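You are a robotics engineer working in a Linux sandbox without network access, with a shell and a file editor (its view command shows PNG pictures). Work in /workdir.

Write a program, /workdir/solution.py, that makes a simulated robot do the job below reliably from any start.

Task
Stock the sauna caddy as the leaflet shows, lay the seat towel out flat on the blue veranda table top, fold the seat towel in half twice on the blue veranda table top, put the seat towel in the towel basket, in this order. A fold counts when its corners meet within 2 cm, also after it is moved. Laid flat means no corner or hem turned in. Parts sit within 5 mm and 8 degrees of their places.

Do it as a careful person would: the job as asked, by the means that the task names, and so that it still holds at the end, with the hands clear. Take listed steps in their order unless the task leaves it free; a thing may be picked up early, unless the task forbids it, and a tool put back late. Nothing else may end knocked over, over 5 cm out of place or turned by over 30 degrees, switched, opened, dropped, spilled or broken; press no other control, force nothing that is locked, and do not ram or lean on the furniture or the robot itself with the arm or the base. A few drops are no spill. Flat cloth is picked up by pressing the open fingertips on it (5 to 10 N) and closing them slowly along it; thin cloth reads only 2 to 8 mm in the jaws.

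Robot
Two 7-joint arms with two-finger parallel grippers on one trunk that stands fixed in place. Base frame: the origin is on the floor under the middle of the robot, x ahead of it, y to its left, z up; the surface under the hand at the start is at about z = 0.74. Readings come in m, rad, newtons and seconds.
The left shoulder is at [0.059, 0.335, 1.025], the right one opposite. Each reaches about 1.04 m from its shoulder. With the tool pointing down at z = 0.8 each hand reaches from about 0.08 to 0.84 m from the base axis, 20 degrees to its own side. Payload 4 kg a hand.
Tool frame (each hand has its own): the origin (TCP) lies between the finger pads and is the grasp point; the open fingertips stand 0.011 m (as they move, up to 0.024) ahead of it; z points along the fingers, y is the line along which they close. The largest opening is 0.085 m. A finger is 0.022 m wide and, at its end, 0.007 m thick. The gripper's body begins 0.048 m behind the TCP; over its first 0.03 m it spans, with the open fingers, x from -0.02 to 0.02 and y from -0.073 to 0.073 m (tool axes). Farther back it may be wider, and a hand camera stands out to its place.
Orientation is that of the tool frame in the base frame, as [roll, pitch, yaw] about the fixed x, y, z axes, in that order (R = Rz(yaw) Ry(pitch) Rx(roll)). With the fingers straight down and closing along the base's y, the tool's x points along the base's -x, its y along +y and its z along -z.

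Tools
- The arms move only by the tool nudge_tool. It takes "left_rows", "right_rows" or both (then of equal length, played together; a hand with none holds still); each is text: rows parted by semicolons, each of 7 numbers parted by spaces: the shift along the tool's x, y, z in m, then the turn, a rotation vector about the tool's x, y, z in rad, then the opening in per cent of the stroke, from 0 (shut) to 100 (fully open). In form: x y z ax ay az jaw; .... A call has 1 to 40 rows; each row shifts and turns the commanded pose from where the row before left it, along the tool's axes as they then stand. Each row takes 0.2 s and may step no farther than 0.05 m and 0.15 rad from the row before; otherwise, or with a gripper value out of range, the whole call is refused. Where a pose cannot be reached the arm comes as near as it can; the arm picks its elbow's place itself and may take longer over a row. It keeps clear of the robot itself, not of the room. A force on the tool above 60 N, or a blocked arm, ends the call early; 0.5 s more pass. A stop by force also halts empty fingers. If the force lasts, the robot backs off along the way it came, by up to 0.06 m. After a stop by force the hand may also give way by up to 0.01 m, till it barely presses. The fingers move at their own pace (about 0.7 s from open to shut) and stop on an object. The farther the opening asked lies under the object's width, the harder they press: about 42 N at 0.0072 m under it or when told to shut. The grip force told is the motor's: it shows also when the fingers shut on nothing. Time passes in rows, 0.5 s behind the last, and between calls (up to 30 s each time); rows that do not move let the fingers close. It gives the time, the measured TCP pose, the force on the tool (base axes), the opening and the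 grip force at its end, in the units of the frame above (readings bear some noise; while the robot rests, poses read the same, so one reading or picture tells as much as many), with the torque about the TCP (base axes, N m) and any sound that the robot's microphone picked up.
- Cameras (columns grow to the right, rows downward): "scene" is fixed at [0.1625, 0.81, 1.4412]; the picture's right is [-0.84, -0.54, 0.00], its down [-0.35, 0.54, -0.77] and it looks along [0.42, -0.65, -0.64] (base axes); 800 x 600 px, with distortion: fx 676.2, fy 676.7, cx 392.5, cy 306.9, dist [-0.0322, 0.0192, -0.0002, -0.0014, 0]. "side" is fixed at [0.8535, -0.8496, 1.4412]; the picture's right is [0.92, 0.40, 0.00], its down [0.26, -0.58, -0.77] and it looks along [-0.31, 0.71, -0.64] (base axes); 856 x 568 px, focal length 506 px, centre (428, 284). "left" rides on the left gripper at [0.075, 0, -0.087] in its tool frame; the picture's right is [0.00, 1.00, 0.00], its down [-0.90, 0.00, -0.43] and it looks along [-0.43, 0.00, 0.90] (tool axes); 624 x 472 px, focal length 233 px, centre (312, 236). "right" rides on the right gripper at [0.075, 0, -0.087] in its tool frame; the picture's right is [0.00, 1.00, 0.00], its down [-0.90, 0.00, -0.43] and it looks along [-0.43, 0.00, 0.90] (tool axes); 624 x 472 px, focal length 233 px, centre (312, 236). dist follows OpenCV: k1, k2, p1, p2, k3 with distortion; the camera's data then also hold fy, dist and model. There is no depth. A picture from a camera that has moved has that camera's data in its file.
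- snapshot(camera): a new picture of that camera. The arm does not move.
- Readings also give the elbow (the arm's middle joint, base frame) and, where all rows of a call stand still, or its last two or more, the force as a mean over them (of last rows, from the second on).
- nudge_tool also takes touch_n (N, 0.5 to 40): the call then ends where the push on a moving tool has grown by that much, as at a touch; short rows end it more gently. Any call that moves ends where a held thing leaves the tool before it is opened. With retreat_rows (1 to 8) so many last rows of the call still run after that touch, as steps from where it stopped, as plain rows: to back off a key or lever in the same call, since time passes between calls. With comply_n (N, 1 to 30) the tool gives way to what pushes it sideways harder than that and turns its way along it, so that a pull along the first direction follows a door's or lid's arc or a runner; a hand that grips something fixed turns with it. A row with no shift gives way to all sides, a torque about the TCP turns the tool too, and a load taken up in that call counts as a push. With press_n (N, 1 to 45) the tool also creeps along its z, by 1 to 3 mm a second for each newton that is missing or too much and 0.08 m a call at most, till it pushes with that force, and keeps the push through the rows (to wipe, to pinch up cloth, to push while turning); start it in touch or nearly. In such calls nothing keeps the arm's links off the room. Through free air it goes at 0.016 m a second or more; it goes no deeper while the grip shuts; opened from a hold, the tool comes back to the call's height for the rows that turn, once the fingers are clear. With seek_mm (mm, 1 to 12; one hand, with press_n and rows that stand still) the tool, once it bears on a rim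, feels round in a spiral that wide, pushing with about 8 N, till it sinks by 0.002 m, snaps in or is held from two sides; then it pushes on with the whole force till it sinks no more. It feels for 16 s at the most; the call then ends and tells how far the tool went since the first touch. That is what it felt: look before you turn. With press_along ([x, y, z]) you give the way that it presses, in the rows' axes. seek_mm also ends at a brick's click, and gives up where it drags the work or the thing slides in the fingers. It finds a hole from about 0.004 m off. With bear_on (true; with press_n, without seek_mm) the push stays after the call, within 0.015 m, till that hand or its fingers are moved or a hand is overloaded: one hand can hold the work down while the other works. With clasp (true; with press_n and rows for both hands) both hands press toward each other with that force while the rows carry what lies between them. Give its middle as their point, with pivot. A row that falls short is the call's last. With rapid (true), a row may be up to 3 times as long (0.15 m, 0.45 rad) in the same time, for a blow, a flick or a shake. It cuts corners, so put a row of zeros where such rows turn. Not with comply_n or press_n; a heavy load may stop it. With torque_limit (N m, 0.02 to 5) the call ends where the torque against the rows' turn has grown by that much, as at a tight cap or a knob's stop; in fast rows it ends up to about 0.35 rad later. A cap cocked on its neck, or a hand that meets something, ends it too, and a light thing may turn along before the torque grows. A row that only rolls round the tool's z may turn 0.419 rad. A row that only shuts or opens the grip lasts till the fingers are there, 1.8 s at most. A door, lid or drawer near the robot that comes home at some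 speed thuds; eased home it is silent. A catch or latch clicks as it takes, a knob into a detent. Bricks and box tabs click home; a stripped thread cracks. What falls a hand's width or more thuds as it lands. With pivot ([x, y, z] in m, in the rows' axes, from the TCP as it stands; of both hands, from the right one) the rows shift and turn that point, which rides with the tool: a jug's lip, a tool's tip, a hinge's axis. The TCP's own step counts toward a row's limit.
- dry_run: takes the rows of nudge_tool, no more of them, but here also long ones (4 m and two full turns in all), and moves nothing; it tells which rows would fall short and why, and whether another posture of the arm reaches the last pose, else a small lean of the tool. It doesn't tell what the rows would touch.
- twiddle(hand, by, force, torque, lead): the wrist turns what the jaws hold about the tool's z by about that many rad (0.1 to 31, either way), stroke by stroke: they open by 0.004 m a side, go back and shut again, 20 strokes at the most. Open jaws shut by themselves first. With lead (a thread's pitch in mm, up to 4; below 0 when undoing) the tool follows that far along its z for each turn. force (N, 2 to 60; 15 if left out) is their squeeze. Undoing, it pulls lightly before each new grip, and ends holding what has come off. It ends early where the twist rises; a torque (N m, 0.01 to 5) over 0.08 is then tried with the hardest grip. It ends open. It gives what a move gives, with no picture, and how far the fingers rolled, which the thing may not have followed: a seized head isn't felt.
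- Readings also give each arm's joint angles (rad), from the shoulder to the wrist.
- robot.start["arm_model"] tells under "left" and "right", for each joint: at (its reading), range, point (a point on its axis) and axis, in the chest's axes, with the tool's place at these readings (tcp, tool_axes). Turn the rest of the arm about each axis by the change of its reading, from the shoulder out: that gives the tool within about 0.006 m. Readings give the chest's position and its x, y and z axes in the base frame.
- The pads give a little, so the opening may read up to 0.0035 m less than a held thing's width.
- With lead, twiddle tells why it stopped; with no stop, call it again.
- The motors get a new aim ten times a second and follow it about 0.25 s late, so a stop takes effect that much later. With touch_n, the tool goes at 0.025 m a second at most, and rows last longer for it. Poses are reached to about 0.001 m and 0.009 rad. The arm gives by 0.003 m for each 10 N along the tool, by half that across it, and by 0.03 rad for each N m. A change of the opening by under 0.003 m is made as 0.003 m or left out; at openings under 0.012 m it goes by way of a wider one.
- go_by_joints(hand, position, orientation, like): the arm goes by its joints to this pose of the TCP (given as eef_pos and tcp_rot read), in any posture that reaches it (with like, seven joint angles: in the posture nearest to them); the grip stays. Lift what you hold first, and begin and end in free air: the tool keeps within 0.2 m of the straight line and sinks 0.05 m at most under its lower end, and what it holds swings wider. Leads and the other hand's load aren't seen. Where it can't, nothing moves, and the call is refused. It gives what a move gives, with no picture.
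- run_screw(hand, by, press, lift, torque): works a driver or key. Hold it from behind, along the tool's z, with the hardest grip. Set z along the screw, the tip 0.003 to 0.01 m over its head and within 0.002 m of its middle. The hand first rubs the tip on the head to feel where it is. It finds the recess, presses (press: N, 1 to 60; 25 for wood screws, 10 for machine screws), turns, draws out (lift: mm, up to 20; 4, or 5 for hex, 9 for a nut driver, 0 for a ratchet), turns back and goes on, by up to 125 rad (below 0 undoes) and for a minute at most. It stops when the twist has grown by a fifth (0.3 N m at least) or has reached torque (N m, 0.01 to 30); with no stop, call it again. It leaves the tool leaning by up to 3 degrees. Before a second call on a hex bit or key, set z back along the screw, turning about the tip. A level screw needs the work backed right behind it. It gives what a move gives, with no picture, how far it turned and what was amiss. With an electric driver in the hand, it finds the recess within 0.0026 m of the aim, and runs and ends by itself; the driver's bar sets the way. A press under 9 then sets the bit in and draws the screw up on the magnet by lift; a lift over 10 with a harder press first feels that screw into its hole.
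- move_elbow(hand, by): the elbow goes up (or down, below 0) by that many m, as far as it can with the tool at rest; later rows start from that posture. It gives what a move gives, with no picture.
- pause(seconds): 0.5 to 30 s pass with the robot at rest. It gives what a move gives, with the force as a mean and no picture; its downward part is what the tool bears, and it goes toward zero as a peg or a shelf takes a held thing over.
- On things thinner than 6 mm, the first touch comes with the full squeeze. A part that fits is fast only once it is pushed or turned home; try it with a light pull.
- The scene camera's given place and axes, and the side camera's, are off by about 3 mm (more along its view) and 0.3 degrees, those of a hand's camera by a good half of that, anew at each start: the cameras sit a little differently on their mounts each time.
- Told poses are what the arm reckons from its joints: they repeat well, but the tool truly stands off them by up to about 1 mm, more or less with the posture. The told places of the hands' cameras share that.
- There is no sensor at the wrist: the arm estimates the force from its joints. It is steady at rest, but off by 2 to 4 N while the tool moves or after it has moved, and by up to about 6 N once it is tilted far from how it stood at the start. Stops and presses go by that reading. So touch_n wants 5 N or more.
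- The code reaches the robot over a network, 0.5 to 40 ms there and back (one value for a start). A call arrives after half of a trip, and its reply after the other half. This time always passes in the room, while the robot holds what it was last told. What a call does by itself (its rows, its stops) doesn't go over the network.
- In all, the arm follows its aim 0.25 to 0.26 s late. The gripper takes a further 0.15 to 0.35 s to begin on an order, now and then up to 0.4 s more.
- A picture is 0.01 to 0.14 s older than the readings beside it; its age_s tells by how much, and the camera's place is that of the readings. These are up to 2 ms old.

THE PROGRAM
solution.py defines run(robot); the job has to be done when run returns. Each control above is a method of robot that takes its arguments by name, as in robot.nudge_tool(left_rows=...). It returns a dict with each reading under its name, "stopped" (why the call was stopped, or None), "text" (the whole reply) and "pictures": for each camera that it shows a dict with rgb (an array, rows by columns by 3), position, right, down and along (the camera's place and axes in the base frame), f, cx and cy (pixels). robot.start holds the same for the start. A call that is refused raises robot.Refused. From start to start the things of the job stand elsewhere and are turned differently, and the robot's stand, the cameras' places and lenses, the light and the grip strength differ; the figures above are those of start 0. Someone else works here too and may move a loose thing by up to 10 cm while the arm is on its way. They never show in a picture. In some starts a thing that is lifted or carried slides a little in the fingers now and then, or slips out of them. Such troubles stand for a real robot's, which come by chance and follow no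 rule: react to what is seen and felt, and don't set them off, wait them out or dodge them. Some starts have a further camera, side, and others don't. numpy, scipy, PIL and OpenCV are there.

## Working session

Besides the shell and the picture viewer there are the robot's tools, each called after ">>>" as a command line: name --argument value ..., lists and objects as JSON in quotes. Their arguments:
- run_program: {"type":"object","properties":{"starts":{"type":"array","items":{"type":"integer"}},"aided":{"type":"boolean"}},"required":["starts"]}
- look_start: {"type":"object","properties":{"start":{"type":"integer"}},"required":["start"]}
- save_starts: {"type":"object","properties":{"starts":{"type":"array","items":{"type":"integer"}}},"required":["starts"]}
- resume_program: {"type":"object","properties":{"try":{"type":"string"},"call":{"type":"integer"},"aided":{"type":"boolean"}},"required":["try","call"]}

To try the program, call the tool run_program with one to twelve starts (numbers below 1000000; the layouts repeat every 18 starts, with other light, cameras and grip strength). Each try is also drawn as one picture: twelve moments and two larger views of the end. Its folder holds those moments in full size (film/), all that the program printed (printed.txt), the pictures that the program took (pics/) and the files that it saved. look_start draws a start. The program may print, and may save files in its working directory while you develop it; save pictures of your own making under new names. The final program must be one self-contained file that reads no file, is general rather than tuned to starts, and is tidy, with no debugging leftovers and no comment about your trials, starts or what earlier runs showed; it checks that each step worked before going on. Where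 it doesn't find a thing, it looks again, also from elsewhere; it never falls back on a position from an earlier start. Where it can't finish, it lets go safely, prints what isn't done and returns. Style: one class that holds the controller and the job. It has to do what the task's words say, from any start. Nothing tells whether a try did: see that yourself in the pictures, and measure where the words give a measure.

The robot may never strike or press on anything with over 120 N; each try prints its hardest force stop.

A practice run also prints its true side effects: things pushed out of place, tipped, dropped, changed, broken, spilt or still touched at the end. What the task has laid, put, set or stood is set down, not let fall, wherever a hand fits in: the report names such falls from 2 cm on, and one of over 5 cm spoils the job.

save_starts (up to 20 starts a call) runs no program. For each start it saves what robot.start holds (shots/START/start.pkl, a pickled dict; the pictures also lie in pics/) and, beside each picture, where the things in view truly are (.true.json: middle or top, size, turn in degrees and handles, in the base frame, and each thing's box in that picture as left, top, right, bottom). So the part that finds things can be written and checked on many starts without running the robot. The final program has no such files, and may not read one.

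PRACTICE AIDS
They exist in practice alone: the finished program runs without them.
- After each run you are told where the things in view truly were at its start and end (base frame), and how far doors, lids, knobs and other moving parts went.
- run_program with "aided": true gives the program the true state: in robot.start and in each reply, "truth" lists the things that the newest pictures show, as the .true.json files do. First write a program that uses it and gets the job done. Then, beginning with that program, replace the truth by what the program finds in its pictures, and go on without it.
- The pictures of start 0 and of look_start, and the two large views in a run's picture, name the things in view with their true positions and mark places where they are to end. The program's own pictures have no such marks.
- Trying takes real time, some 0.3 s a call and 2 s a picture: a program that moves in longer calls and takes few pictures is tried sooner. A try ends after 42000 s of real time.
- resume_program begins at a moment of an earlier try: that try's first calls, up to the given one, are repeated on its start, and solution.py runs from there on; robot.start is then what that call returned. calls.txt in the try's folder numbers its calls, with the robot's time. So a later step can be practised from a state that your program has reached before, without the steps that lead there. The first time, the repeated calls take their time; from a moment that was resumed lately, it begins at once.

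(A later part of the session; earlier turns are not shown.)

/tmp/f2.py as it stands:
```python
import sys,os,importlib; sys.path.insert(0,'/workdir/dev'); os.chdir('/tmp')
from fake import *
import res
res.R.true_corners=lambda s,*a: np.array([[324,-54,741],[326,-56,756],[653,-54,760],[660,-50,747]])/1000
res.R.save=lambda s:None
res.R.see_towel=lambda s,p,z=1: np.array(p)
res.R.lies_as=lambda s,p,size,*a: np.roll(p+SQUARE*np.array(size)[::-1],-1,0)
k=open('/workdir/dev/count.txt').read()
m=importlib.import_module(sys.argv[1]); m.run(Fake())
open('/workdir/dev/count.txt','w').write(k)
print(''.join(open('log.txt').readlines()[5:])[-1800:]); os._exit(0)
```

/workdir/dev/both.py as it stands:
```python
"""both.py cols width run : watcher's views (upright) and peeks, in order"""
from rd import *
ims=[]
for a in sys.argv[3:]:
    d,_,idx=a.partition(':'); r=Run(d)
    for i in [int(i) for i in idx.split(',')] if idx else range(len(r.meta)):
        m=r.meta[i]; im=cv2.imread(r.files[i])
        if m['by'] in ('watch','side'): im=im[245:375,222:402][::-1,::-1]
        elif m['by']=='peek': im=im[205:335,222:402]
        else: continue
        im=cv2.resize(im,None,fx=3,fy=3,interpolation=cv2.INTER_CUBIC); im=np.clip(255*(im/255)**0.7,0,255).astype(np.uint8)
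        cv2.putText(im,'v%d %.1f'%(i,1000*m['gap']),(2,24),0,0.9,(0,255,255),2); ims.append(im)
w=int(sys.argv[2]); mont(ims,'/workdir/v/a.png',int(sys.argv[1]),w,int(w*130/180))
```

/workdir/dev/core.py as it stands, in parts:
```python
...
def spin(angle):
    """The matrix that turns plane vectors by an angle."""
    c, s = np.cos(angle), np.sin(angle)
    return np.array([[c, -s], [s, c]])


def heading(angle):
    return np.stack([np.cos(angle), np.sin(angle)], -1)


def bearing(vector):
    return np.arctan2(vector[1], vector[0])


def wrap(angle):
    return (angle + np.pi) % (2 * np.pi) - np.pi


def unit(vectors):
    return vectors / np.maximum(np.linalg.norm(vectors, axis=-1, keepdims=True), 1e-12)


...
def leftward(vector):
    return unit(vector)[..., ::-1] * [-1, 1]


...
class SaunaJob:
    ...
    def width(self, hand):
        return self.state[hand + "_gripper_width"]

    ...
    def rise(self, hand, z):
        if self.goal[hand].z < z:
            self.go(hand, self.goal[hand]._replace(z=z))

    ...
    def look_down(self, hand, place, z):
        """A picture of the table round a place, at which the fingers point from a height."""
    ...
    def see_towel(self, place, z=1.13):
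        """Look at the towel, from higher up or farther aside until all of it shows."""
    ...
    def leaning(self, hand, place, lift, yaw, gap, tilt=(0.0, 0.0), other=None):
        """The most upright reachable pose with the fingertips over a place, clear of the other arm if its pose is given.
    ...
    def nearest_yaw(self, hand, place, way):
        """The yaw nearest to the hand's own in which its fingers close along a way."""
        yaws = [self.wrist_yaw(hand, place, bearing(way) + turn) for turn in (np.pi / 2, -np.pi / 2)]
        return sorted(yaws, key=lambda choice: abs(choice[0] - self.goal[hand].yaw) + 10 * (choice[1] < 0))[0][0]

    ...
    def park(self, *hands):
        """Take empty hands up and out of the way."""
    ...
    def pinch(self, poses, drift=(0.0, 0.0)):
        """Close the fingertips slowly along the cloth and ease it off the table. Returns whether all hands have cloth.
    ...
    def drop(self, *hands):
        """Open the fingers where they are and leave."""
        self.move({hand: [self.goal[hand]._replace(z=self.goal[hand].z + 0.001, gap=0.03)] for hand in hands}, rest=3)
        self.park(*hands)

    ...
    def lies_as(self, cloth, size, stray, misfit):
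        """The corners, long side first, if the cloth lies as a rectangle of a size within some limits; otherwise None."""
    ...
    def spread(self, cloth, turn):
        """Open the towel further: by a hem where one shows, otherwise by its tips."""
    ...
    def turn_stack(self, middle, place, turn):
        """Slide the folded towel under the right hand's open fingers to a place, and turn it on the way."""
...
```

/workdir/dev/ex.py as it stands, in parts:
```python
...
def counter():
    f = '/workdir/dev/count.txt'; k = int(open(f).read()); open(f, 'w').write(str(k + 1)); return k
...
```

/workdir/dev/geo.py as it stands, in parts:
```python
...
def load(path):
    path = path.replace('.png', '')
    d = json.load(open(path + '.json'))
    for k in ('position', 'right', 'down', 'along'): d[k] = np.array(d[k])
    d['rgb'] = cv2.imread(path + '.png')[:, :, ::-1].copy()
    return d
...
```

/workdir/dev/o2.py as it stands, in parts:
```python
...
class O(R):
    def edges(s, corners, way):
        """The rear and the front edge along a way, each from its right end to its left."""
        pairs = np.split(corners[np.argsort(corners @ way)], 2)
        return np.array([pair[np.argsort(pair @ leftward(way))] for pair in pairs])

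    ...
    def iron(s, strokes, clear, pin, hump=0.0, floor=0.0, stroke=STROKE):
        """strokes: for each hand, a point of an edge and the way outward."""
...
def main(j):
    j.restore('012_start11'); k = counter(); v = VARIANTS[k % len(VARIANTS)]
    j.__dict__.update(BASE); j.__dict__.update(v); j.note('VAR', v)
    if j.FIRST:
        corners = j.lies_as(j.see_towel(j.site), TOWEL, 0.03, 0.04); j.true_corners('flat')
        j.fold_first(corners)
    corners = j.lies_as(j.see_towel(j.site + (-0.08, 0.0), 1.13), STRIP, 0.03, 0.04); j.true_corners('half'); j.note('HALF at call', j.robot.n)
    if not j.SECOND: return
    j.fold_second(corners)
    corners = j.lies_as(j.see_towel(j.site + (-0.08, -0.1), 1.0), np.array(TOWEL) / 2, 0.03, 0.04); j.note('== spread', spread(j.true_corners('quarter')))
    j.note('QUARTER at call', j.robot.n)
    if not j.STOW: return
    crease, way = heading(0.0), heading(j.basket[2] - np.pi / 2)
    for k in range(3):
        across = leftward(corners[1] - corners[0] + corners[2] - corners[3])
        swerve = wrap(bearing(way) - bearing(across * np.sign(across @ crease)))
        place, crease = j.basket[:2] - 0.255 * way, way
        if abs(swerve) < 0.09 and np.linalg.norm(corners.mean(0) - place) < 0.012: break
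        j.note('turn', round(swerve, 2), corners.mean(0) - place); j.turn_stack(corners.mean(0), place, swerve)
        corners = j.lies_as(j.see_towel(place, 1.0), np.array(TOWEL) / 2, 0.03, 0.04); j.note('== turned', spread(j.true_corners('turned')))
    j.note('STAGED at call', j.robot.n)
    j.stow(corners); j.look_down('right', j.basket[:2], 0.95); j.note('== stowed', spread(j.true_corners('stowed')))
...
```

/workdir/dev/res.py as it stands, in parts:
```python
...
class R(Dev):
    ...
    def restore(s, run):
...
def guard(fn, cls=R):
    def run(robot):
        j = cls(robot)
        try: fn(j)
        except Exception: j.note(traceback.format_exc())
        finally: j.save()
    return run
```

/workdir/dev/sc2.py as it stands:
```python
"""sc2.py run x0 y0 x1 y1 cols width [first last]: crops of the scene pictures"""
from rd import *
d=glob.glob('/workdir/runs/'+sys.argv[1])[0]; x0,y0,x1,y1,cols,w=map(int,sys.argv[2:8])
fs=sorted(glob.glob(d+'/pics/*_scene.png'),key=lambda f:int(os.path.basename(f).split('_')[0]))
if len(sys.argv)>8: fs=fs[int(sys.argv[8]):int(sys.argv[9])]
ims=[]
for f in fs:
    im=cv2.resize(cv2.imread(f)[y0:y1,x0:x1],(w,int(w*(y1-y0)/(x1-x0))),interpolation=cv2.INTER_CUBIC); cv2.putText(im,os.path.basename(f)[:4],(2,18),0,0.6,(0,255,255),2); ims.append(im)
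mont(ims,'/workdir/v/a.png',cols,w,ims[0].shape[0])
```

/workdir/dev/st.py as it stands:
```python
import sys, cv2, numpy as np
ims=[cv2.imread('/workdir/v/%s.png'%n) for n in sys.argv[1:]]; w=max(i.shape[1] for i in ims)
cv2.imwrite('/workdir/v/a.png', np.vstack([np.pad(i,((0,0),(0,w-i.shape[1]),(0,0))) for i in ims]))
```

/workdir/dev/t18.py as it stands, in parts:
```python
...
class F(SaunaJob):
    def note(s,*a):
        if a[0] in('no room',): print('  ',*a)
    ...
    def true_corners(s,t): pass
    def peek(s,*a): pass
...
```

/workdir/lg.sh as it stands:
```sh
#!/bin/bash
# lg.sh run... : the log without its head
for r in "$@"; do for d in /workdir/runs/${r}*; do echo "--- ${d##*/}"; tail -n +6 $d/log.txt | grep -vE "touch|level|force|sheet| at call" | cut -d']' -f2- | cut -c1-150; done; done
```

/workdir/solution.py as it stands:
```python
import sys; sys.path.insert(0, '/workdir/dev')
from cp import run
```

```bash
cd /workdir; ./lg.sh 065 066; cd dev; python both.py 7 230 '065*' '066*'; cp ../v/a.png ../v/b.png; python sc2.py '065*' 440 60 680 330 7 230 -7 99; cp ../v/a.png ../v/c.png; python sc2.py '066*' 440 60 680 330 7 230 -7 99; python st.py b c a
```

```text
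--- 065_start11
 VAR {}
 C quarter [[318, -151, 17], [317, -158, 0], [318, -151, 4], [322, -165, 9]] 0.761
 shut [(0.014, [2.3, -4.8, 11.8])]
 eased [0.0133]
 C pinched [[347, -110, 54], [336, -140, 24], [330, -139, 23], [337, -147, 28]] 0.795
 w 0.0133
 w 0.0133
 C hung [[334, -33, 259], [338, -51, 248], [325, -36, 243], [332, -52, 251]] 1.016
 C over [[393, -381, 264], [391, -402, 252], [383, -383, 248], [385, -400, 255]] 1.02
 C landing [[429, -393, 128], [426, -411, 116], [421, -394, 112], [421, -412, 119]] 0.882
 C down [[555, -434, 60], [513, -451, 43], [515, -432, 47], [515, -459, 40]] 0.801
 C left [[519, -411, 48], [511, -445, 56], [511, -430, 53], [505, -452, 61]] 0.803
 == left 45
 C ironed [[559, -378, 44], [503, -462, 38], [504, -451, 46], [504, -476, 38]] 0.799
 C stowed [[558, -378, 44], [503, -462, 38], [504, -451, 46], [504, -475, 38]] 0.799
 == stowed 111
--- 066_start11
 VAR {'INSET3': 0.055, 'DEPTH3': 0.048}
 C quarter [[318, -151, 17], [317, -158, 0], [318, -151, 4], [322, -165, 9]] 0.761
 shut [(0.0086, [0.4, -4.2, 15.3])]
 eased [0.004]
 C pinched [[340, -97, 47], [354, -130, 25], [346, -129, 31], [349, -123, 46]] 0.788
 w 0.004
 w 0.004
 C hung [[337, -12, 279], [346, -38, 242], [343, -42, 269], [351, -32, 285]] 1.026
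 C over [[415, -382, 283], [414, -409, 242], [411, -413, 272], [421, -406, 288]] 1.029
 C landing [[453, -401, 145], [455, -424, 104], [451, -428, 134], [461, -424, 150]] 0.891
 C down [[551, -444, 55], [542, -459, 19], [543, -471, 37], [555, -459, 54]] 0.796
 C left [[589, -413, 5], [540, -485, 47], [550, -458, 59], [574, -425, 19]] 0.8
 == left 96
 C ironed [[590, -413, 5], [539, -487, 34], [538, -445, 47], [572, -424, 18]] 0.788
 C stowed [[590, -413, 5], [539, -487, 34], [538, -445, 47], [572, -424, 18]] 0.788
 == stowed 94
```

View /workdir/v/a.png

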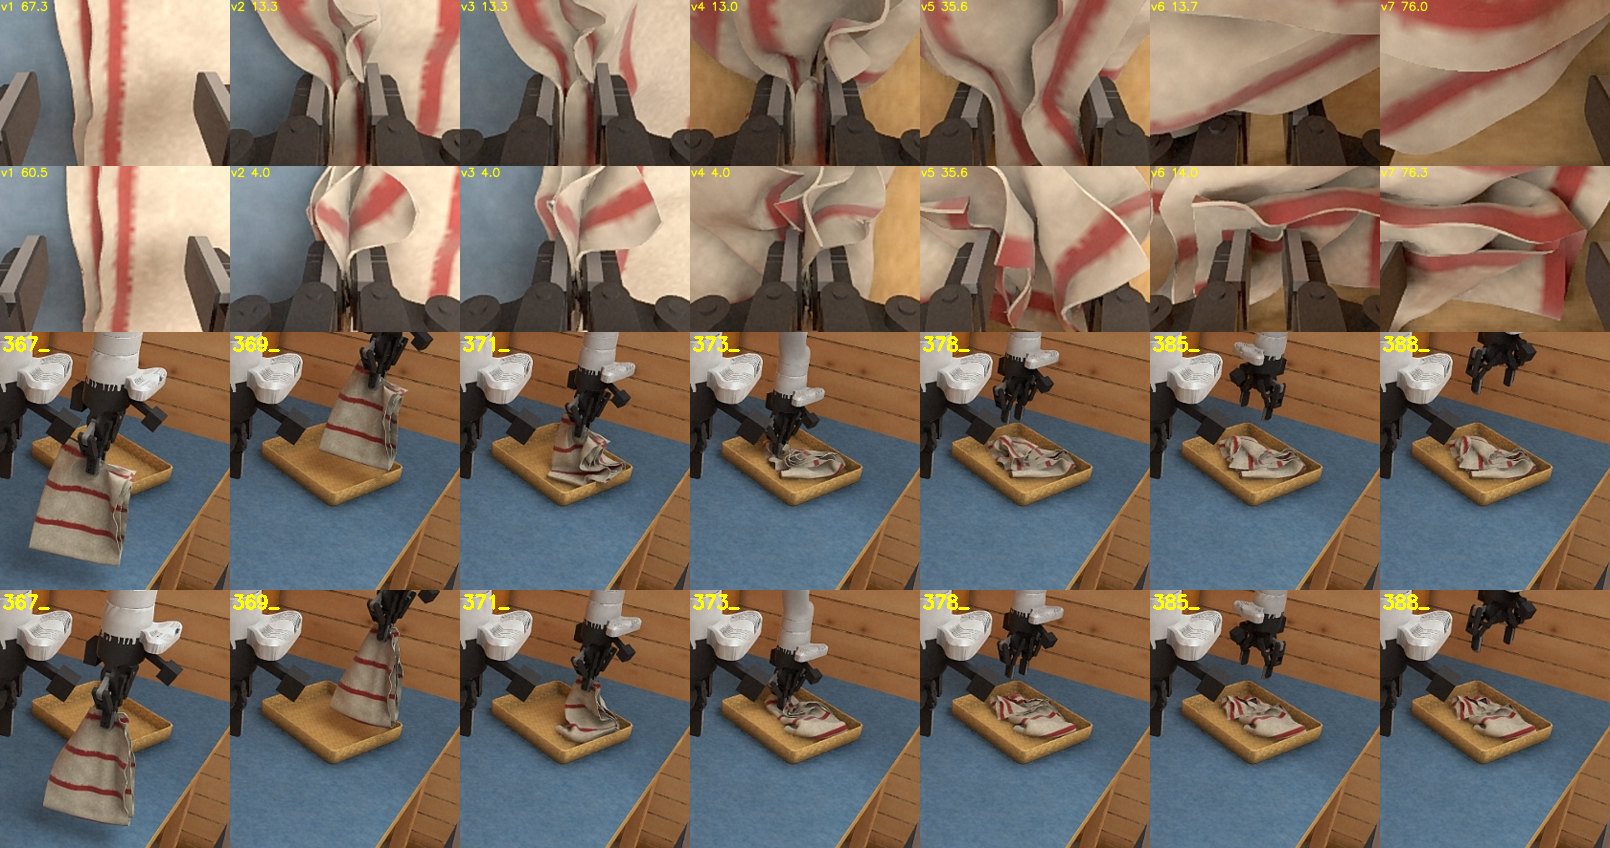

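```bash
cd /workdir/dev
cat > c1.py <<'E'
"""stow by crease 1"""
from o2 import *
import o2
class P(O):
    def stow(s, corners):
        hand, depth, way = 'right', s.DEPTH3, heading(s.basket[2] - np.pi / 2)
        gap = depth + s.OUTSIDE
        crease = s.edges(corners, way)[1].mean(0)
        place, wall = crease - (depth - gap / 2) * way, s.basket[:2] - BASKET[1] / 2 * way
        pose = s.leaning(hand, place, 0.0, s.nearest_yaw(hand, place, way), gap, -s.TILT3 * way)
        s.park('left')
        s.go(hand, *(pose._replace(z=pose.z + lift) for lift in (0.1, 0.025)), rest=1); s.peek(hand)
        if not s.pinch({hand: pose}, -way): return s.drop(hand)
        s.note('== pinched', spread(s.true_corners('pinched')))
        path = [s.leaning(hand, wall + along * way, lift, pose.yaw, 0.0) for along, lift in (
            (-0.085, 0.035), (-0.035, s.LIFT3), (0.02, s.LIFT3), (0.05, 0.045), (0.1, 0.035), (0.21 - depth, 0.02), (0.217 - depth, 0.014))]
        s.go(hand, *path[:2], pace=0.02); s.peek(hand); s.note('w', s.width(hand)); s.true_corners('rim')
        s.go(hand, *path[2:5], pace=0.02); s.true_corners('over')
        s.go(hand, *path[5:], pace=0.02); s.true_corners('in'); s.peek(hand)
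        s.go(hand, s.leaning(hand, wall + (0.222 - depth) * way, 0.018, pose.yaw, 0.03), rest=3); s.peek(hand)
        s.rise(hand, 0.9)
def main(j):
    j.restore('012_start11'); k = counter(); v = VARIANTS[k % len(VARIANTS)]
    j.__dict__.update(o2.BASE); j.__dict__.update(BASE); j.__dict__.update(v); j.note('VAR', v)
    crease, way = heading(0.0), heading(j.basket[2] - np.pi / 2)
    place = j.basket[:2] - 0.255 * way
    if not j.STAGED:
        corners = j.lies_as(j.see_towel(j.site + (-0.08, -0.1), 1.0), np.array(TOWEL) / 2, 0.03, 0.04)
        across = leftward(corners[1] - corners[0] + corners[2] - corners[3])
        j.turn_stack(corners.mean(0), place, wrap(bearing(way) - bearing(across * np.sign(across @ crease))))
        j.note('STAGED at call', j.robot.n)
    corners = j.lies_as(j.see_towel(place, 1.0), np.array(TOWEL) / 2, 0.03, 0.04); j.note('== turned', spread(j.true_corners('turned')))
    j.stow(corners); j.look_down('right', j.basket[:2], 0.95); j.note('== stowed', spread(j.true_corners('stowed')))
BASE = dict(STAGED=False, DEPTH3=0.062, OUTSIDE=0.018, TILT3=0.06, LIFT3=0.062)
VARIANTS = [dict(), dict(DEPTH3=0.045)]
run = guard(main, P)
E
python -u /tmp/f2.py c1 2>&1 | tail -4; echo 0 > count.txt; sed -i 's/from cp/from c1/' ../solution.py
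```

```text
[12 v1 t0 r0] == pinched 336
[14 v2 t0 r0] w 0.005
[22 v5 t0 r0] == stowed 336
```

>>> resume_program --try "061_start11" --call 304 --aided true

```text
start 11: the program ran to its end; ended at 534 s after 32 calls; force stops 0; side effects: none; picture: runs/067_start11/film.png
truly, at the start (base frame, m): sauna caddy middle [0.518, 0.431, 0.751], turned -89.0 degrees; brown scent bottle middle [0.473, 0.252, 0.785], turned -10.0 degrees; green scent bottle middle [0.456, 0.054, 0.785], turned 76.0 degrees; grey scent bottle middle [0.583, 0.138, 0.785], turned 20.0 degrees; foot balm pot middle [0.299, 0.191, 0.766], turned 135.0 degrees; round yellow soap middle [0.364, 0.019, 0.758], turned -65.0 degrees; round bath brush middle [0.482, 0.181, 0.773], turned -59.0 degrees; berry cordial can middle [0.591, 0.212, 0.786], turned 46.0 degrees; berry cordial can middle [0.641, -0.006, 0.786], turned 26.0 degrees; seat towel middle [0.446, -0.115, 0.759], its own corners [[0.456, -0.01, 0.741], [0.511, -0.158, 0.741], [0.392, -0.23, 0.742], [0.347, -0.063, 0.756]], 27% lying open; blue veranda table top top [0.62, -0.05, 0.74], turned -90.0 degrees; towel basket top [0.538, -0.43, 0.745], turned -114.0 degrees; towel basket middle [0.538, -0.43, 0.76], turned -114.0 degrees; sauna caddy leaflet middle [0.83, 0.223, 0.873], turned -95.0 degrees
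truly, at the end (base frame, m): sauna caddy middle [0.518, 0.431, 0.751], turned -89.0 degrees; brown scent bottle middle [0.561, 0.468, 0.793], turned -92.0 degrees; green scent bottle middle [0.563, 0.397, 0.793], turned 136.0 degrees; grey scent bottle middle [0.483, 0.466, 0.793], turned 19.0 degrees; foot balm pot middle [0.484, 0.395, 0.774], turned 135.0 degrees; round yellow soap middle [0.405, 0.463, 0.766], turned -65.0 degrees; round bath brush middle [0.407, 0.393, 0.781], turned -59.0 degrees; berry cordial can middle [0.639, 0.399, 0.794], turned 39.0 degrees; berry cordial can middle [0.637, 0.47, 0.794], turned 25.0 degrees; seat towel middle [0.527, -0.416, 0.751], its own corners [[0.465, -0.31, 0.763], [0.476, -0.294, 0.753], [0.467, -0.306, 0.751], [0.455, -0.306, 0.752]], 26% lying open; blue veranda table top top [0.62, -0.05, 0.74], turned -90.0 degrees; towel basket top [0.538, -0.43, 0.745], turned -114.0 degrees; towel basket middle [0.538, -0.43, 0.76], turned -114.0 degrees
```

>>> resume_program --try "061_start11" --call 304 --aided true

```text
start 11: the program ran to its end; ended at 533 s after 32 calls; force stops 0; side effects: none; picture: runs/068_start11/film.png
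truly, at the start (base frame, m): sauna caddy middle [0.518, 0.431, 0.751], turned -89.0 degrees; brown scent bottle middle [0.473, 0.252, 0.785], turned -10.0 degrees; green scent bottle middle [0.456, 0.054, 0.785], turned 76.0 degrees; grey scent bottle middle [0.583, 0.138, 0.785], turned 20.0 degrees; foot balm pot middle [0.299, 0.191, 0.766], turned 135.0 degrees; round yellow soap middle [0.364, 0.019, 0.758], turned -65.0 degrees; round bath brush middle [0.482, 0.181, 0.773], turned -59.0 degrees; berry cordial can middle [0.591, 0.212, 0.786], turned 46.0 degrees; berry cordial can middle [0.641, -0.006, 0.786], turned 26.0 degrees; seat towel middle [0.446, -0.115, 0.759], its own corners [[0.456, -0.01, 0.741], [0.511, -0.158, 0.741], [0.392, -0.23, 0.742], [0.347, -0.063, 0.756]], 27% lying open; blue veranda table top top [0.62, -0.05, 0.74], turned -90.0 degrees; towel basket top [0.538, -0.43, 0.745], turned -114.0 degrees; towel basket middle [0.538, -0.43, 0.76], turned -114.0 degrees; sauna caddy leaflet middle [0.83, 0.223, 0.873], turned -95.0 degrees
truly, at the end (base frame, m): sauna caddy middle [0.518, 0.431, 0.751], turned -89.0 degrees; brown scent bottle middle [0.561, 0.468, 0.793], turned -92.0 degrees; green scent bottle middle [0.563, 0.397, 0.793], turned 136.0 degrees; grey scent bottle middle [0.483, 0.466, 0.793], turned 19.0 degrees; foot balm pot middle [0.484, 0.395, 0.774], turned 135.0 degrees; round yellow soap middle [0.405, 0.463, 0.766], turned -65.0 degrees; round bath brush middle [0.407, 0.393, 0.781], turned -59.0 degrees; berry cordial can middle [0.639, 0.399, 0.794], turned 39.0 degrees; berry cordial can middle [0.637, 0.47, 0.794], turned 25.0 degrees; seat towel middle [0.531, -0.42, 0.75], its own corners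 [[0.461, -0.316, 0.761], [0.492, -0.299, 0.775], [0.473, -0.312, 0.747], [0.457, -0.313, 0.749]], 28% lying open; blue veranda table top top [0.62, -0.05, 0.74], turned -90.0 degrees; towel basket top [0.538, -0.43, 0.745], turned -114.0 degrees; towel basket middle [0.538, -0.43, 0.76], turned -114.0 degrees
```

```bash
cd /workdir; ./lg.sh 067 068; cd dev; python both.py 5 320 '067*' '068*'; cp ../v/a.png ../v/b.png; python sc2.py '067*' 420 130 660 310 5 320 -5 99; cp ../v/a.png ../v/c.png; python sc2.py '068*' 420 130 660 310 5 320 -5 99; python st.py b c a
```

```text
--- 067_start11
 VAR {}
 C turned [[558, -74, 16], [551, -71, 0], [557, -74, 4], [543, -74, 9]] 0.761
 == turned 17
 shut [(0.0086, [1.4, -3.9, 8.7])]
 eased [0.0068]
 C pinched [[566, -62, 18], [559, -58, 1], [564, -61, 5], [551, -61, 8]] 0.776
 == pinched 18
 w 0.0068
 C rim [[530, -169, 11], [527, -159, 0], [533, -163, 2], [519, -163, 6]] 0.829
 C over [[473, -299, 52], [478, -294, 51], [475, -293, 42], [463, -292, 44]] 0.803
 C in [[466, -314, 21], [476, -294, 13], [467, -307, 11], [454, -307, 12]] 0.782
 C stowed [[465, -310, 22], [476, -294, 12], [467, -306, 10], [455, -306, 11]] 0.77
 == stowed 24
--- 068_start11
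 VAR {'DEPTH3': 0.045}
 C turned [[580, -75, 16], [574, -71, 0], [579, -74, 4], [565, -73, 8]] 0.761
 == turned 17
 shut [(0.0083, [0.9, -3.7, 9.6])]
 eased [0.0076]
 C pinched [[584, -67, 16], [577, -64, 0], [582, -68, 4], [568, -66, 8]] 0.771
 == pinched 17
 w 0.0076
 C rim [[544, -145, 14], [540, -140, 0], [544, -145, 3], [530, -145, 7]] 0.821
 C over [[484, -256, 36], [505, -240, 0], [488, -265, 15], [478, -257, 27]] 0.794
 C in [[462, -312, 20], [489, -308, 38], [474, -308, 6], [457, -309, 8]] 0.779
 C stowed [[461, -316, 20], [492, -299, 34], [473, -312, 6], [457, -313, 8]] 0.775
 == stowed 45
```

View /workdir/v/a.png

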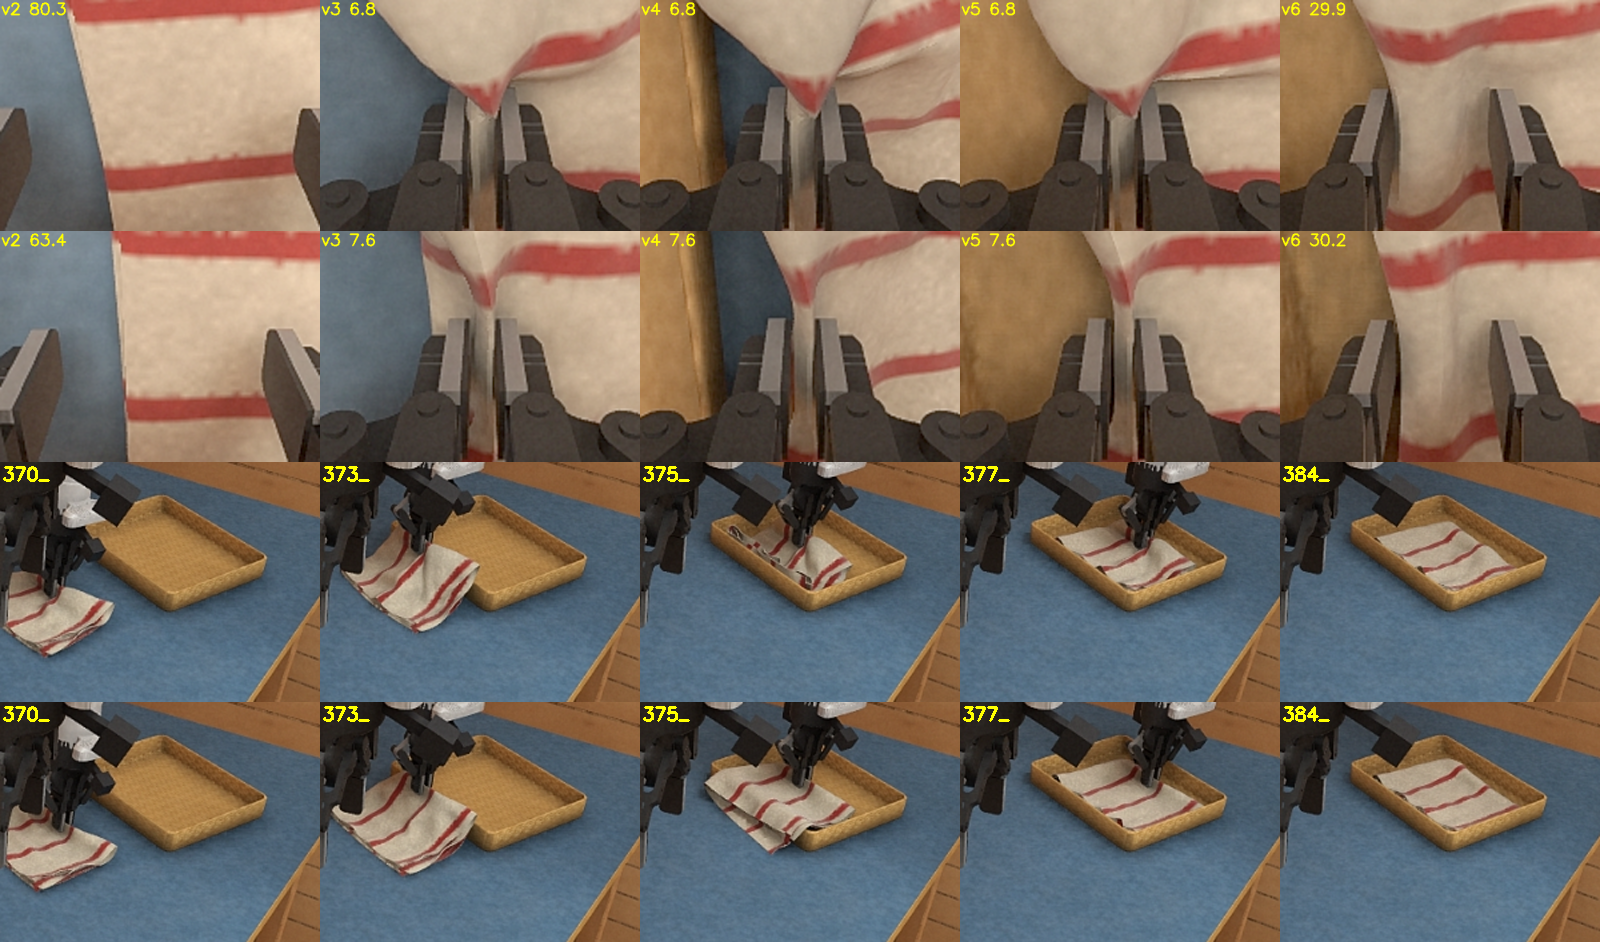

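```bash
cd /workdir/dev
cat > c2.py <<'E'
"""stow by crease 1, hanging"""
from o2 import *
import o2
class P(O):
    def stow(s, corners):
        hand, depth = 'right', s.DEPTH3
        gap, length = depth + s.OUTSIDE, TOWEL[1] / 2 - depth
        free, creased = s.edges(corners, heading(0.0))
        way = unit(creased.mean(0) - free.mean(0))
        grip = creased.mean(0) - depth * way - s.OFF * leftward(way)
        yaw = s.nearest_yaw(hand, grip, way)
        pose = s.leaning(hand, grip + gap / 2 * way, 0.0, yaw, gap, -s.TILT3 * way)
        s.park('left')
        s.go(hand, *(pose._replace(z=pose.z + lift) for lift in (0.1, 0.025)), rest=1); s.peek(hand)
        if not s.pinch({hand: pose}, -way): return s.drop(hand)
        s.note('== pinched', spread(s.true_corners('pinched')))
        turn = wrap(s.basket[2] - np.pi / 2 - bearing(way)); along = spin(turn) @ way
        end = s.basket[:2] + spin(turn) @ (grip - corners.mean(0)) + s.AHEAD * along
        s.go(hand, s.leaning(hand, grip, 0.06, yaw, 0.0), s.leaning(hand, grip - 0.02 * way, length + 0.055, yaw, 0.0), pace=0.02, rest=1)
        s.note('w', s.width(hand), spread(s.true_corners('hung')))
        at = lambda back, lift, gap=0.0: s.leaning(hand, end - back * along, lift + 0.005, yaw + turn, gap)
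        s.go(hand, at(s.BACK, length + 0.05), pace=0.02, rest=2); s.true_corners('over')
        s.go(hand, at(s.BACK, length - 0.005), at(0.6 * s.BACK, 0.65 * length), pace=0.015); s.true_corners('landing')
        s.go(hand, at(0.012, 0.025), at(0.0, 0.01), pace=0.015, rest=1); s.true_corners('in'); s.peek(hand)
        s.go(hand, at(-0.006, 0.012, 0.03), rest=3); s.peek(hand)
        s.rise(hand, 0.9)
def main(j):
    j.restore('012_start11'); k = counter(); v = VARIANTS[k % len(VARIANTS)]
    j.__dict__.update(o2.BASE); j.__dict__.update(BASE); j.__dict__.update(v); j.note('VAR', v)
    corners = j.lies_as(j.see_towel(j.site + (-0.08, -0.1), 1.0), np.array(TOWEL) / 2, 0.03, 0.04); j.true_corners('quarter')
    j.stow(corners); j.look_down('right', j.basket[:2], 0.95); j.note('== stowed', spread(j.true_corners('stowed')))
BASE = dict(DEPTH3=0.062, OUTSIDE=0.018, TILT3=0.06, OFF=0.0, BACK=0.065, AHEAD=0.008)
VARIANTS = [dict(), dict(OFF=0.025)]
run = guard(main, P)
E
python -u /tmp/f2.py c2 2>&1 | tail -4; echo 0 > count.txt; sed -i 's/from c1/from c2/' ../solution.py
```

```text
[7 v1 t0 r0] == pinched 336
[8 v1 t0 r0] w 0.005 336
[17 v4 t0 r0] == stowed 336
```

>>> resume_program --try "061_start11" --call 304 --aided true

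```text
start 11: the program ran to its end; ended at 524 s after 26 calls; force stops 0; side effects: none; picture: runs/069_start11/film.png
truly, at the start (base frame, m): sauna caddy middle [0.518, 0.431, 0.751], turned -89.0 degrees; brown scent bottle middle [0.473, 0.252, 0.785], turned -10.0 degrees; green scent bottle middle [0.456, 0.054, 0.785], turned 76.0 degrees; grey scent bottle middle [0.583, 0.138, 0.785], turned 20.0 degrees; foot balm pot middle [0.299, 0.191, 0.766], turned 135.0 degrees; round yellow soap middle [0.364, 0.019, 0.758], turned -65.0 degrees; round bath brush middle [0.482, 0.181, 0.773], turned -59.0 degrees; berry cordial can middle [0.591, 0.212, 0.786], turned 46.0 degrees; berry cordial can middle [0.641, -0.006, 0.786], turned 26.0 degrees; seat towel middle [0.446, -0.115, 0.759], its own corners [[0.456, -0.01, 0.741], [0.511, -0.158, 0.741], [0.392, -0.23, 0.742], [0.347, -0.063, 0.756]], 27% lying open; blue veranda table top top [0.62, -0.05, 0.74], turned -90.0 degrees; towel basket top [0.538, -0.43, 0.745], turned -114.0 degrees; towel basket middle [0.538, -0.43, 0.76], turned -114.0 degrees; sauna caddy leaflet middle [0.83, 0.223, 0.873], turned -95.0 degrees
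truly, at the end (base frame, m): sauna caddy middle [0.518, 0.431, 0.751], turned -89.0 degrees; brown scent bottle middle [0.561, 0.468, 0.793], turned -92.0 degrees; green scent bottle middle [0.563, 0.397, 0.793], turned 136.0 degrees; grey scent bottle middle [0.483, 0.466, 0.793], turned 19.0 degrees; foot balm pot middle [0.484, 0.395, 0.774], turned 135.0 degrees; round yellow soap middle [0.405, 0.463, 0.766], turned -65.0 degrees; round bath brush middle [0.407, 0.393, 0.781], turned -59.0 degrees; berry cordial can middle [0.639, 0.399, 0.794], turned 39.0 degrees; berry cordial can middle [0.637, 0.47, 0.794], turned 25.0 degrees; seat towel middle [0.535, -0.433, 0.758], its own corners [[0.486, -0.34, 0.771], [0.476, -0.355, 0.746], [0.478, -0.356, 0.747], [0.47, -0.352, 0.748]], 20% lying open; blue veranda table top top [0.62, -0.05, 0.74], turned -90.0 degrees; towel basket top [0.538, -0.43, 0.745], turned -114.0 degrees; towel basket middle [0.538, -0.43, 0.76], turned -114.0 degrees
```

>>> resume_program --try "061_start11" --call 304 --aided true

```text
start 11: the program ran to its end; ended at 524 s after 26 calls; force stops 0; side effects: none; picture: runs/070_start11/film.png
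truly, at the start (base frame, m): sauna caddy middle [0.518, 0.431, 0.751], turned -89.0 degrees; brown scent bottle middle [0.473, 0.252, 0.785], turned -10.0 degrees; green scent bottle middle [0.456, 0.054, 0.785], turned 76.0 degrees; grey scent bottle middle [0.583, 0.138, 0.785], turned 20.0 degrees; foot balm pot middle [0.299, 0.191, 0.766], turned 135.0 degrees; round yellow soap middle [0.364, 0.019, 0.758], turned -65.0 degrees; round bath brush middle [0.482, 0.181, 0.773], turned -59.0 degrees; berry cordial can middle [0.591, 0.212, 0.786], turned 46.0 degrees; berry cordial can middle [0.641, -0.006, 0.786], turned 26.0 degrees; seat towel middle [0.446, -0.115, 0.759], its own corners [[0.456, -0.01, 0.741], [0.511, -0.158, 0.741], [0.392, -0.23, 0.742], [0.347, -0.063, 0.756]], 27% lying open; blue veranda table top top [0.62, -0.05, 0.74], turned -90.0 degrees; towel basket top [0.538, -0.43, 0.745], turned -114.0 degrees; towel basket middle [0.538, -0.43, 0.76], turned -114.0 degrees; sauna caddy leaflet middle [0.83, 0.223, 0.873], turned -95.0 degrees
truly, at the end (base frame, m): sauna caddy middle [0.518, 0.431, 0.751], turned -89.0 degrees; brown scent bottle middle [0.561, 0.468, 0.793], turned -92.0 degrees; green scent bottle middle [0.563, 0.397, 0.793], turned 136.0 degrees; grey scent bottle middle [0.483, 0.466, 0.793], turned 19.0 degrees; foot balm pot middle [0.484, 0.395, 0.774], turned 135.0 degrees; round yellow soap middle [0.405, 0.463, 0.766], turned -65.0 degrees; round bath brush middle [0.407, 0.393, 0.781], turned -59.0 degrees; berry cordial can middle [0.639, 0.399, 0.794], turned 39.0 degrees; berry cordial can middle [0.637, 0.47, 0.794], turned 25.0 degrees; seat towel middle [0.525, -0.411, 0.754], its own corners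 [[0.448, -0.317, 0.763], [0.463, -0.386, 0.746], [0.445, -0.341, 0.746], [0.435, -0.336, 0.746]], 24% lying open; blue veranda table top top [0.62, -0.05, 0.74], turned -90.0 degrees; towel basket top [0.538, -0.43, 0.745], turned -114.0 degrees; towel basket middle [0.538, -0.43, 0.76], turned -114.0 degrees
```

```bash
cd /workdir; ./lg.sh 069 070; cd dev; python sc2.py '069*' 440 90 680 350 5 320 -5 99; cp ../v/a.png ../v/c.png; python sc2.py '070*' 440 90 680 350 5 320 -5 99; python st.py c a
```

```text
--- 069_start11
 VAR {}
 C quarter [[318, -151, 17], [317, -158, 0], [318, -151, 4], [322, -165, 9]] 0.761
 shut [(0.0137, [4.2, -0.9, 12.8])]
 eased [0.0058]
 C pinched [[302, -150, 17], [301, -156, 1], [302, -150, 5], [306, -163, 9]] 0.773
 == pinched 17
 C hung [[398, -145, 38], [419, -144, 18], [418, -137, 23], [410, -151, 33]] 0.926
 w 0.0058 29
 C over [[474, -363, 31], [467, -379, 12], [472, -380, 19], [461, -370, 26]] 0.923
 C landing [[478, -343, 19], [479, -355, 5], [480, -357, 7], [472, -353, 7]] 0.839
 C in [[487, -340, 30], [477, -355, 5], [478, -356, 7], [470, -352, 7]] 0.79
 C stowed [[486, -340, 30], [476, -355, 5], [478, -356, 6], [470, -352, 7]] 0.788
 == stowed 30
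--- 070_start11
 VAR {'OFF': 0.025}
 C quarter [[318, -151, 17], [317, -158, 0], [318, -151, 4], [322, -165, 9]] 0.761
 shut [(0.0137, [5.6, -1.6, 13.5])]
 eased [0.0076]
 C pinched [[303, -149, 15], [303, -156, 0], [304, -150, 3], [307, -163, 7]] 0.773
 == pinched 16
 C hung [[370, -173, 63], [400, -133, 12], [394, -166, 40], [388, -179, 54]] 0.922
 w 0.0076 71
 C over [[440, -364, 64], [457, -366, 13], [446, -385, 38], [436, -383, 62]] 0.928
 C landing [[443, -320, 17], [464, -383, 5], [446, -351, 5], [433, -341, 5]] 0.841
 C in [[446, -318, 21], [463, -385, 5], [445, -343, 5], [434, -337, 5]] 0.785
 C stowed [[448, -317, 22], [463, -386, 5], [445, -341, 5], [435, -336, 5]] 0.776
 == stowed 72
```

View /workdir/v/a.png

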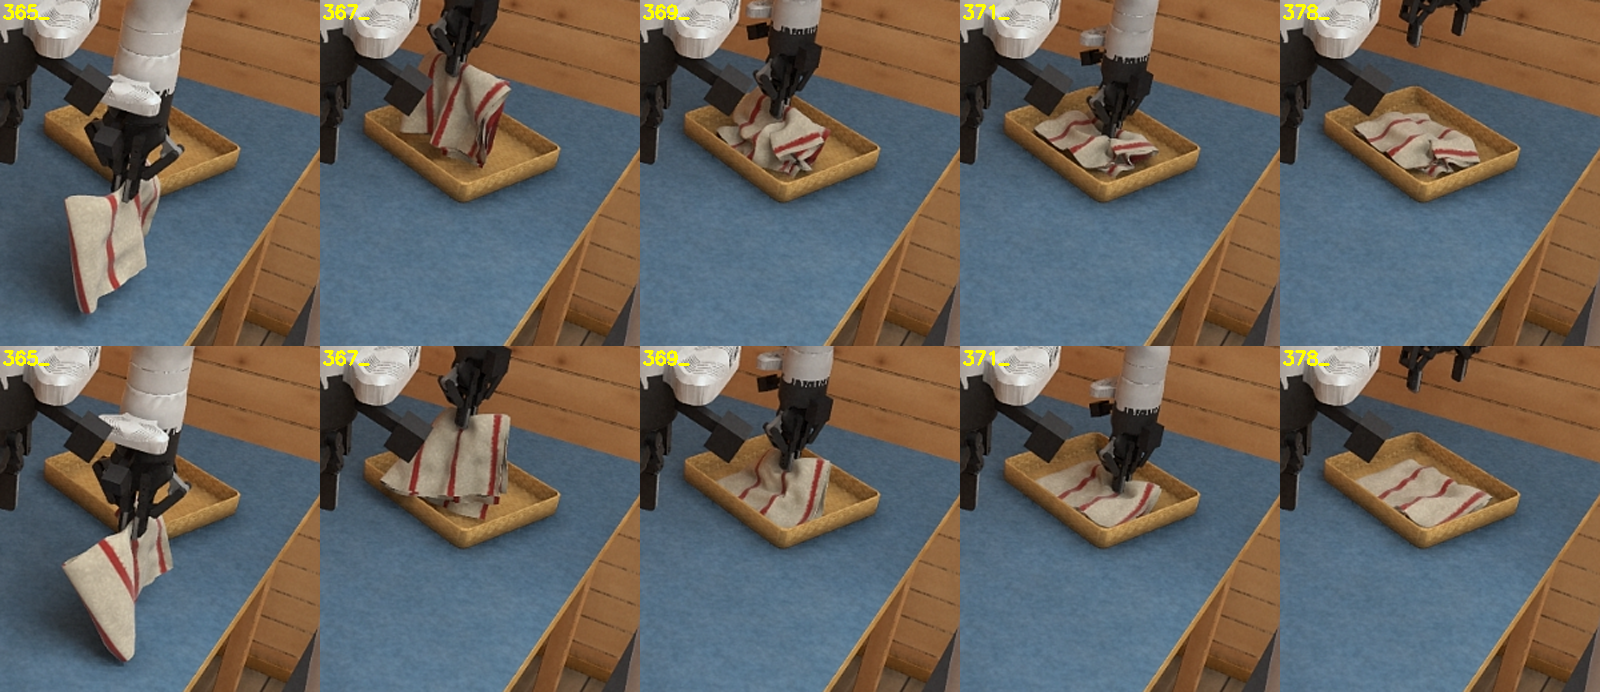

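```bash
cd /workdir/dev
cat t18.py | head -40; python - <<'E'
import pickle, numpy as np
L=pickle.load(open('layouts.pkl','rb'))
np.set_printoptions(precision=3,suppress=True,linewidth=200)
for k,l in (L.items() if isinstance(L,dict) else enumerate(L)): print(k,l)
E
```

```text
"""fake run of folds and stow on the recorded layouts"""
from rd import *
import re, traceback
from fake import Fake
class F(SaunaJob):
    def note(s,*a):
        if a[0] in('no room',): print('  ',*a)
    def tell(s,t): pass
    def true_corners(s,t): pass
    def peek(s,*a): pass
    def scene(s): pass
    def move(s,paths,**kw):
        old=dict(s.goal); ok=super().move(paths,**kw); who=sys._getframe(2).f_code.co_name+'<'+sys._getframe(3).f_code.co_name
        full={h:[old[h]]+list(paths.get(h,[old[h]]*len(next(iter(paths.values()))))) for h in SIDE}
        fine={h:[Pose(*(np.array(a)+t*(np.array(b)-a))) for a,b in zip(full[h],full[h][1:]) for t in ((1,) if len(full[h])>10 else (0.25,0.5,0.75,1))] for h in SIDE}
        for h in paths:
            p=min(fine[h],key=lambda p:s.spare_reach(h,p))
            if s.spare_reach(h,p)<0.003: print('   reach',h,np.round(p,2),who)
            p=min(fine[h],key=lambda p:np.linalg.norm(wrist(p)-SHOULDER[h]))
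            if np.linalg.norm(wrist(p)-SHOULDER[h])<0.255: print('   near',h,np.round(p,2),round(np.linalg.norm(wrist(p)-SHOULDER[h]),3),who)
            c=[s.clearance(p,box_points(hand_boxes(p.gap),0.03),s.obstacles(None)) if p.z<1.02 else 1 for p in fine[h]]
            if min(c)<0.002: print('   clear',h,round(min(c),3),np.round(fine[h][np.argmin(c)],2),who)
            s.lean[h]=max(s.lean[h],*[np.hypot(p.pitch,p.roll) for p in fine[h] if p.z<0.8],0)
        a=list(map(s.apart,fine['left'],fine['right'])); k=np.argmin(a)
        if a[k]<0.015: print('   apart',round(a[k],3),who,np.round(fine['left'][k][:6],2),np.round(fine['right'][k][:6],2))
        return ok
    def drop(s,*h): print('   DROP')
def jobs():
    for k,L in sorted(pickle.load(open('/workdir/dev/layouts.pkl','rb')).items()):
        j=F(Fake()); j.__dict__.update(L); j.stocked=list(PARTS); j.lean={h:0 for h in SIDE}; j.home('left'); j.home('right'); yield k,j
if __name__=='__main__':
    import ir18
    for k,v in ir18.BASE.items(): setattr(F,k,v)
    for k,j in jobs():
        out=[]; way = heading(j.basket[2] - np.pi / 2); place = j.basket[:2] - 0.255 * way
        for step in (lambda: j.fold(j.site+SQUARE*TOWEL[::-1], np.pi, TOWEL[0], (TOWEL[1] - j.INSET1, j.INSET1), j.DEPTH1, 0.0007),
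                     lambda: j.fold(j.site+(0,-0.1075)+SQUARE*(0.33,0.215), np.pi/2, TOWEL[1], (TOWEL[0] / 2 - 0.018, j.INSET2), j.DEPTH2, 0.0027),
                     lambda: j.turn_stack(j.site+(-0.0825,-0.1075)+SQUARE[[1,2,3,0]]*(0.165,0.215), place, way),
                     lambda: j.stow(placed(np.r_[place,j.basket[2]],SQUARE*TOWEL/2))):
            j.lean={h:0 for h in SIDE}; step(); out.append(([round(j.twist[h]/np.pi) for h in SIDE],[round(float(v),2) for v in j.lean.values()]))
0 {'caddy': array([0.624, 0.396, 4.59 ]), 'leaflet': array([ 0.819,  0.316, -0.031]), 'basket': array([ 0.589, -0.418, -0.006]), 'front': 0.3730000000000002, 'site': array([ 0.57 , -0.005])}
1 {'caddy': array([0.562, 0.389, 5.789]), 'leaflet': array([0.801, 0.168, 0.021]), 'basket': array([ 0.614, -0.437,  0.021]), 'front': 0.3220000000000002, 'site': array([ 0.495, -0.06 ])}
10 {'caddy': array([0.497, 0.561, 4.513]), 'leaflet': array([ 0.727,  0.388, -0.029]), 'basket': array([ 0.552, -0.294, -0.006]), 'front': 0.27400000000000013, 'site': array([0.49, 0.11])}
2 {'caddy': array([0.457, 0.451, 5.025]), 'leaflet': array([0.671, 0.288, 0.026]), 'basket': array([ 0.52 , -0.407, -0.081]), 'front': 0.24400000000000013, 'site': array([0.45 , 0.015])}
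3 {'caddy': array([0.473, 0.561, 2.001]), 'leaflet': array([0.734, 0.482, 0.162]), 'basket': array([ 0.463, -0.277, -0.001]), 'front': 0.27700000000000014, 'site': array([0.54, 0.13])}
4 {'caddy': array([0.492, 0.473, 1.122]), 'leaflet': array([0.749, 0.386, 0.024]), 'basket': array([ 0.485, -0.378, -0.293]), 'front': 0.27700000000000014, 'site': array([0.48 , 0.045])}
5 {'caddy': array([0.569, 0.392, 4.751]), 'leaflet': array([0.787, 0.231, 0.034]), 'basket': array([ 0.479, -0.357,  0.059]), 'front': 0.3220000000000002, 'site': array([0.485, 0.03 ])}
7 {'caddy': array([0.443, 0.398, 4.698]), 'leaflet': array([0.687, 0.301, 0.091]), 'basket': array([ 0.504, -0.383,  0.054]), 'front': 0.22300000000000011, 'site': array([0.46, 0.02])}
8 {'caddy': array([0.51 , 0.428, 4.731]), 'leaflet': array([ 0.72 ,  0.287, -0.126]), 'basket': array([ 0.469, -0.421, -0.293]), 'front': 0.27700000000000014, 'site': array([0.48 , 0.005])}
11 {'caddy': array([0.518, 0.432, 4.735]), 'leaflet': array([ 0.735,  0.232, -0.093]), 'basket': array([ 0.536, -0.425, -0.413]), 'front': 0.27400000000000013, 'site': array([0.49 , 0.025])}
12 {'caddy': array([0.466, 0.406, 4.441]), 'leaflet': array([0.679, 0.362, 0.039]), 'basket': array([ 0.497, -0.389,  0.227]), 'front': 0.22300000000000011, 'site': array([0.485, 0.015])}
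13 {'caddy': array([0.47 , 0.4  , 3.959]), 'leaflet': array([0.731, 0.264, 0.069]), 'basket': array([ 0.439, -0.389, -0.013]), 'front': 0.27400000000000013, 'site': array([ 0.48 , -0.025])}
14 {'caddy': array([0.52 , 0.503, 4.886]), 'leaflet': array([0.738, 0.447, 0.061]), 'basket': array([ 0.584, -0.29 , -0.034]), 'front': 0.27400000000000013, 'site': array([0.48, 0.11])}
15 {'caddy': array([0.574, 0.43 , 2.276]), 'leaflet': array([ 0.791,  0.231, -0.053]), 'basket': array([ 0.585, -0.402, -0.114]), 'front': 0.3730000000000002, 'site': array([ 0.565, -0.01 ])}
16 {'caddy': array([0.446, 0.461, 1.583]), 'leaflet': array([ 0.668,  0.267, -0.026]), 'basket': array([ 0.459, -0.41 ,  0.114]), 'front': 0.22600000000000012, 'site': array([0.44 , 0.015])}
17 {'caddy': array([0.523, 0.587, 5.553]), 'leaflet': array([0.736, 0.474, 0.046]), 'basket': array([ 0.481, -0.278,  0.274]), 'front': 0.27400000000000013, 'site': array([0.48 , 0.135])}
6 {'caddy': array([0.452, 0.45 , 4.688]), 'leaflet': array([0.676, 0.413, 0.014]), 'basket': array([ 0.545, -0.382,  0.159]), 'front': 0.22600000000000012, 'site': array([0.445, 0.04 ])}
9 {'caddy': array([0.528, 0.372, 4.693]), 'leaflet': array([0.801, 0.325, 0.029]), 'basket': array([ 0.507, -0.346, -0.066]), 'front': 0.3250000000000002, 'site': array([0.505, 0.03 ])}
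```

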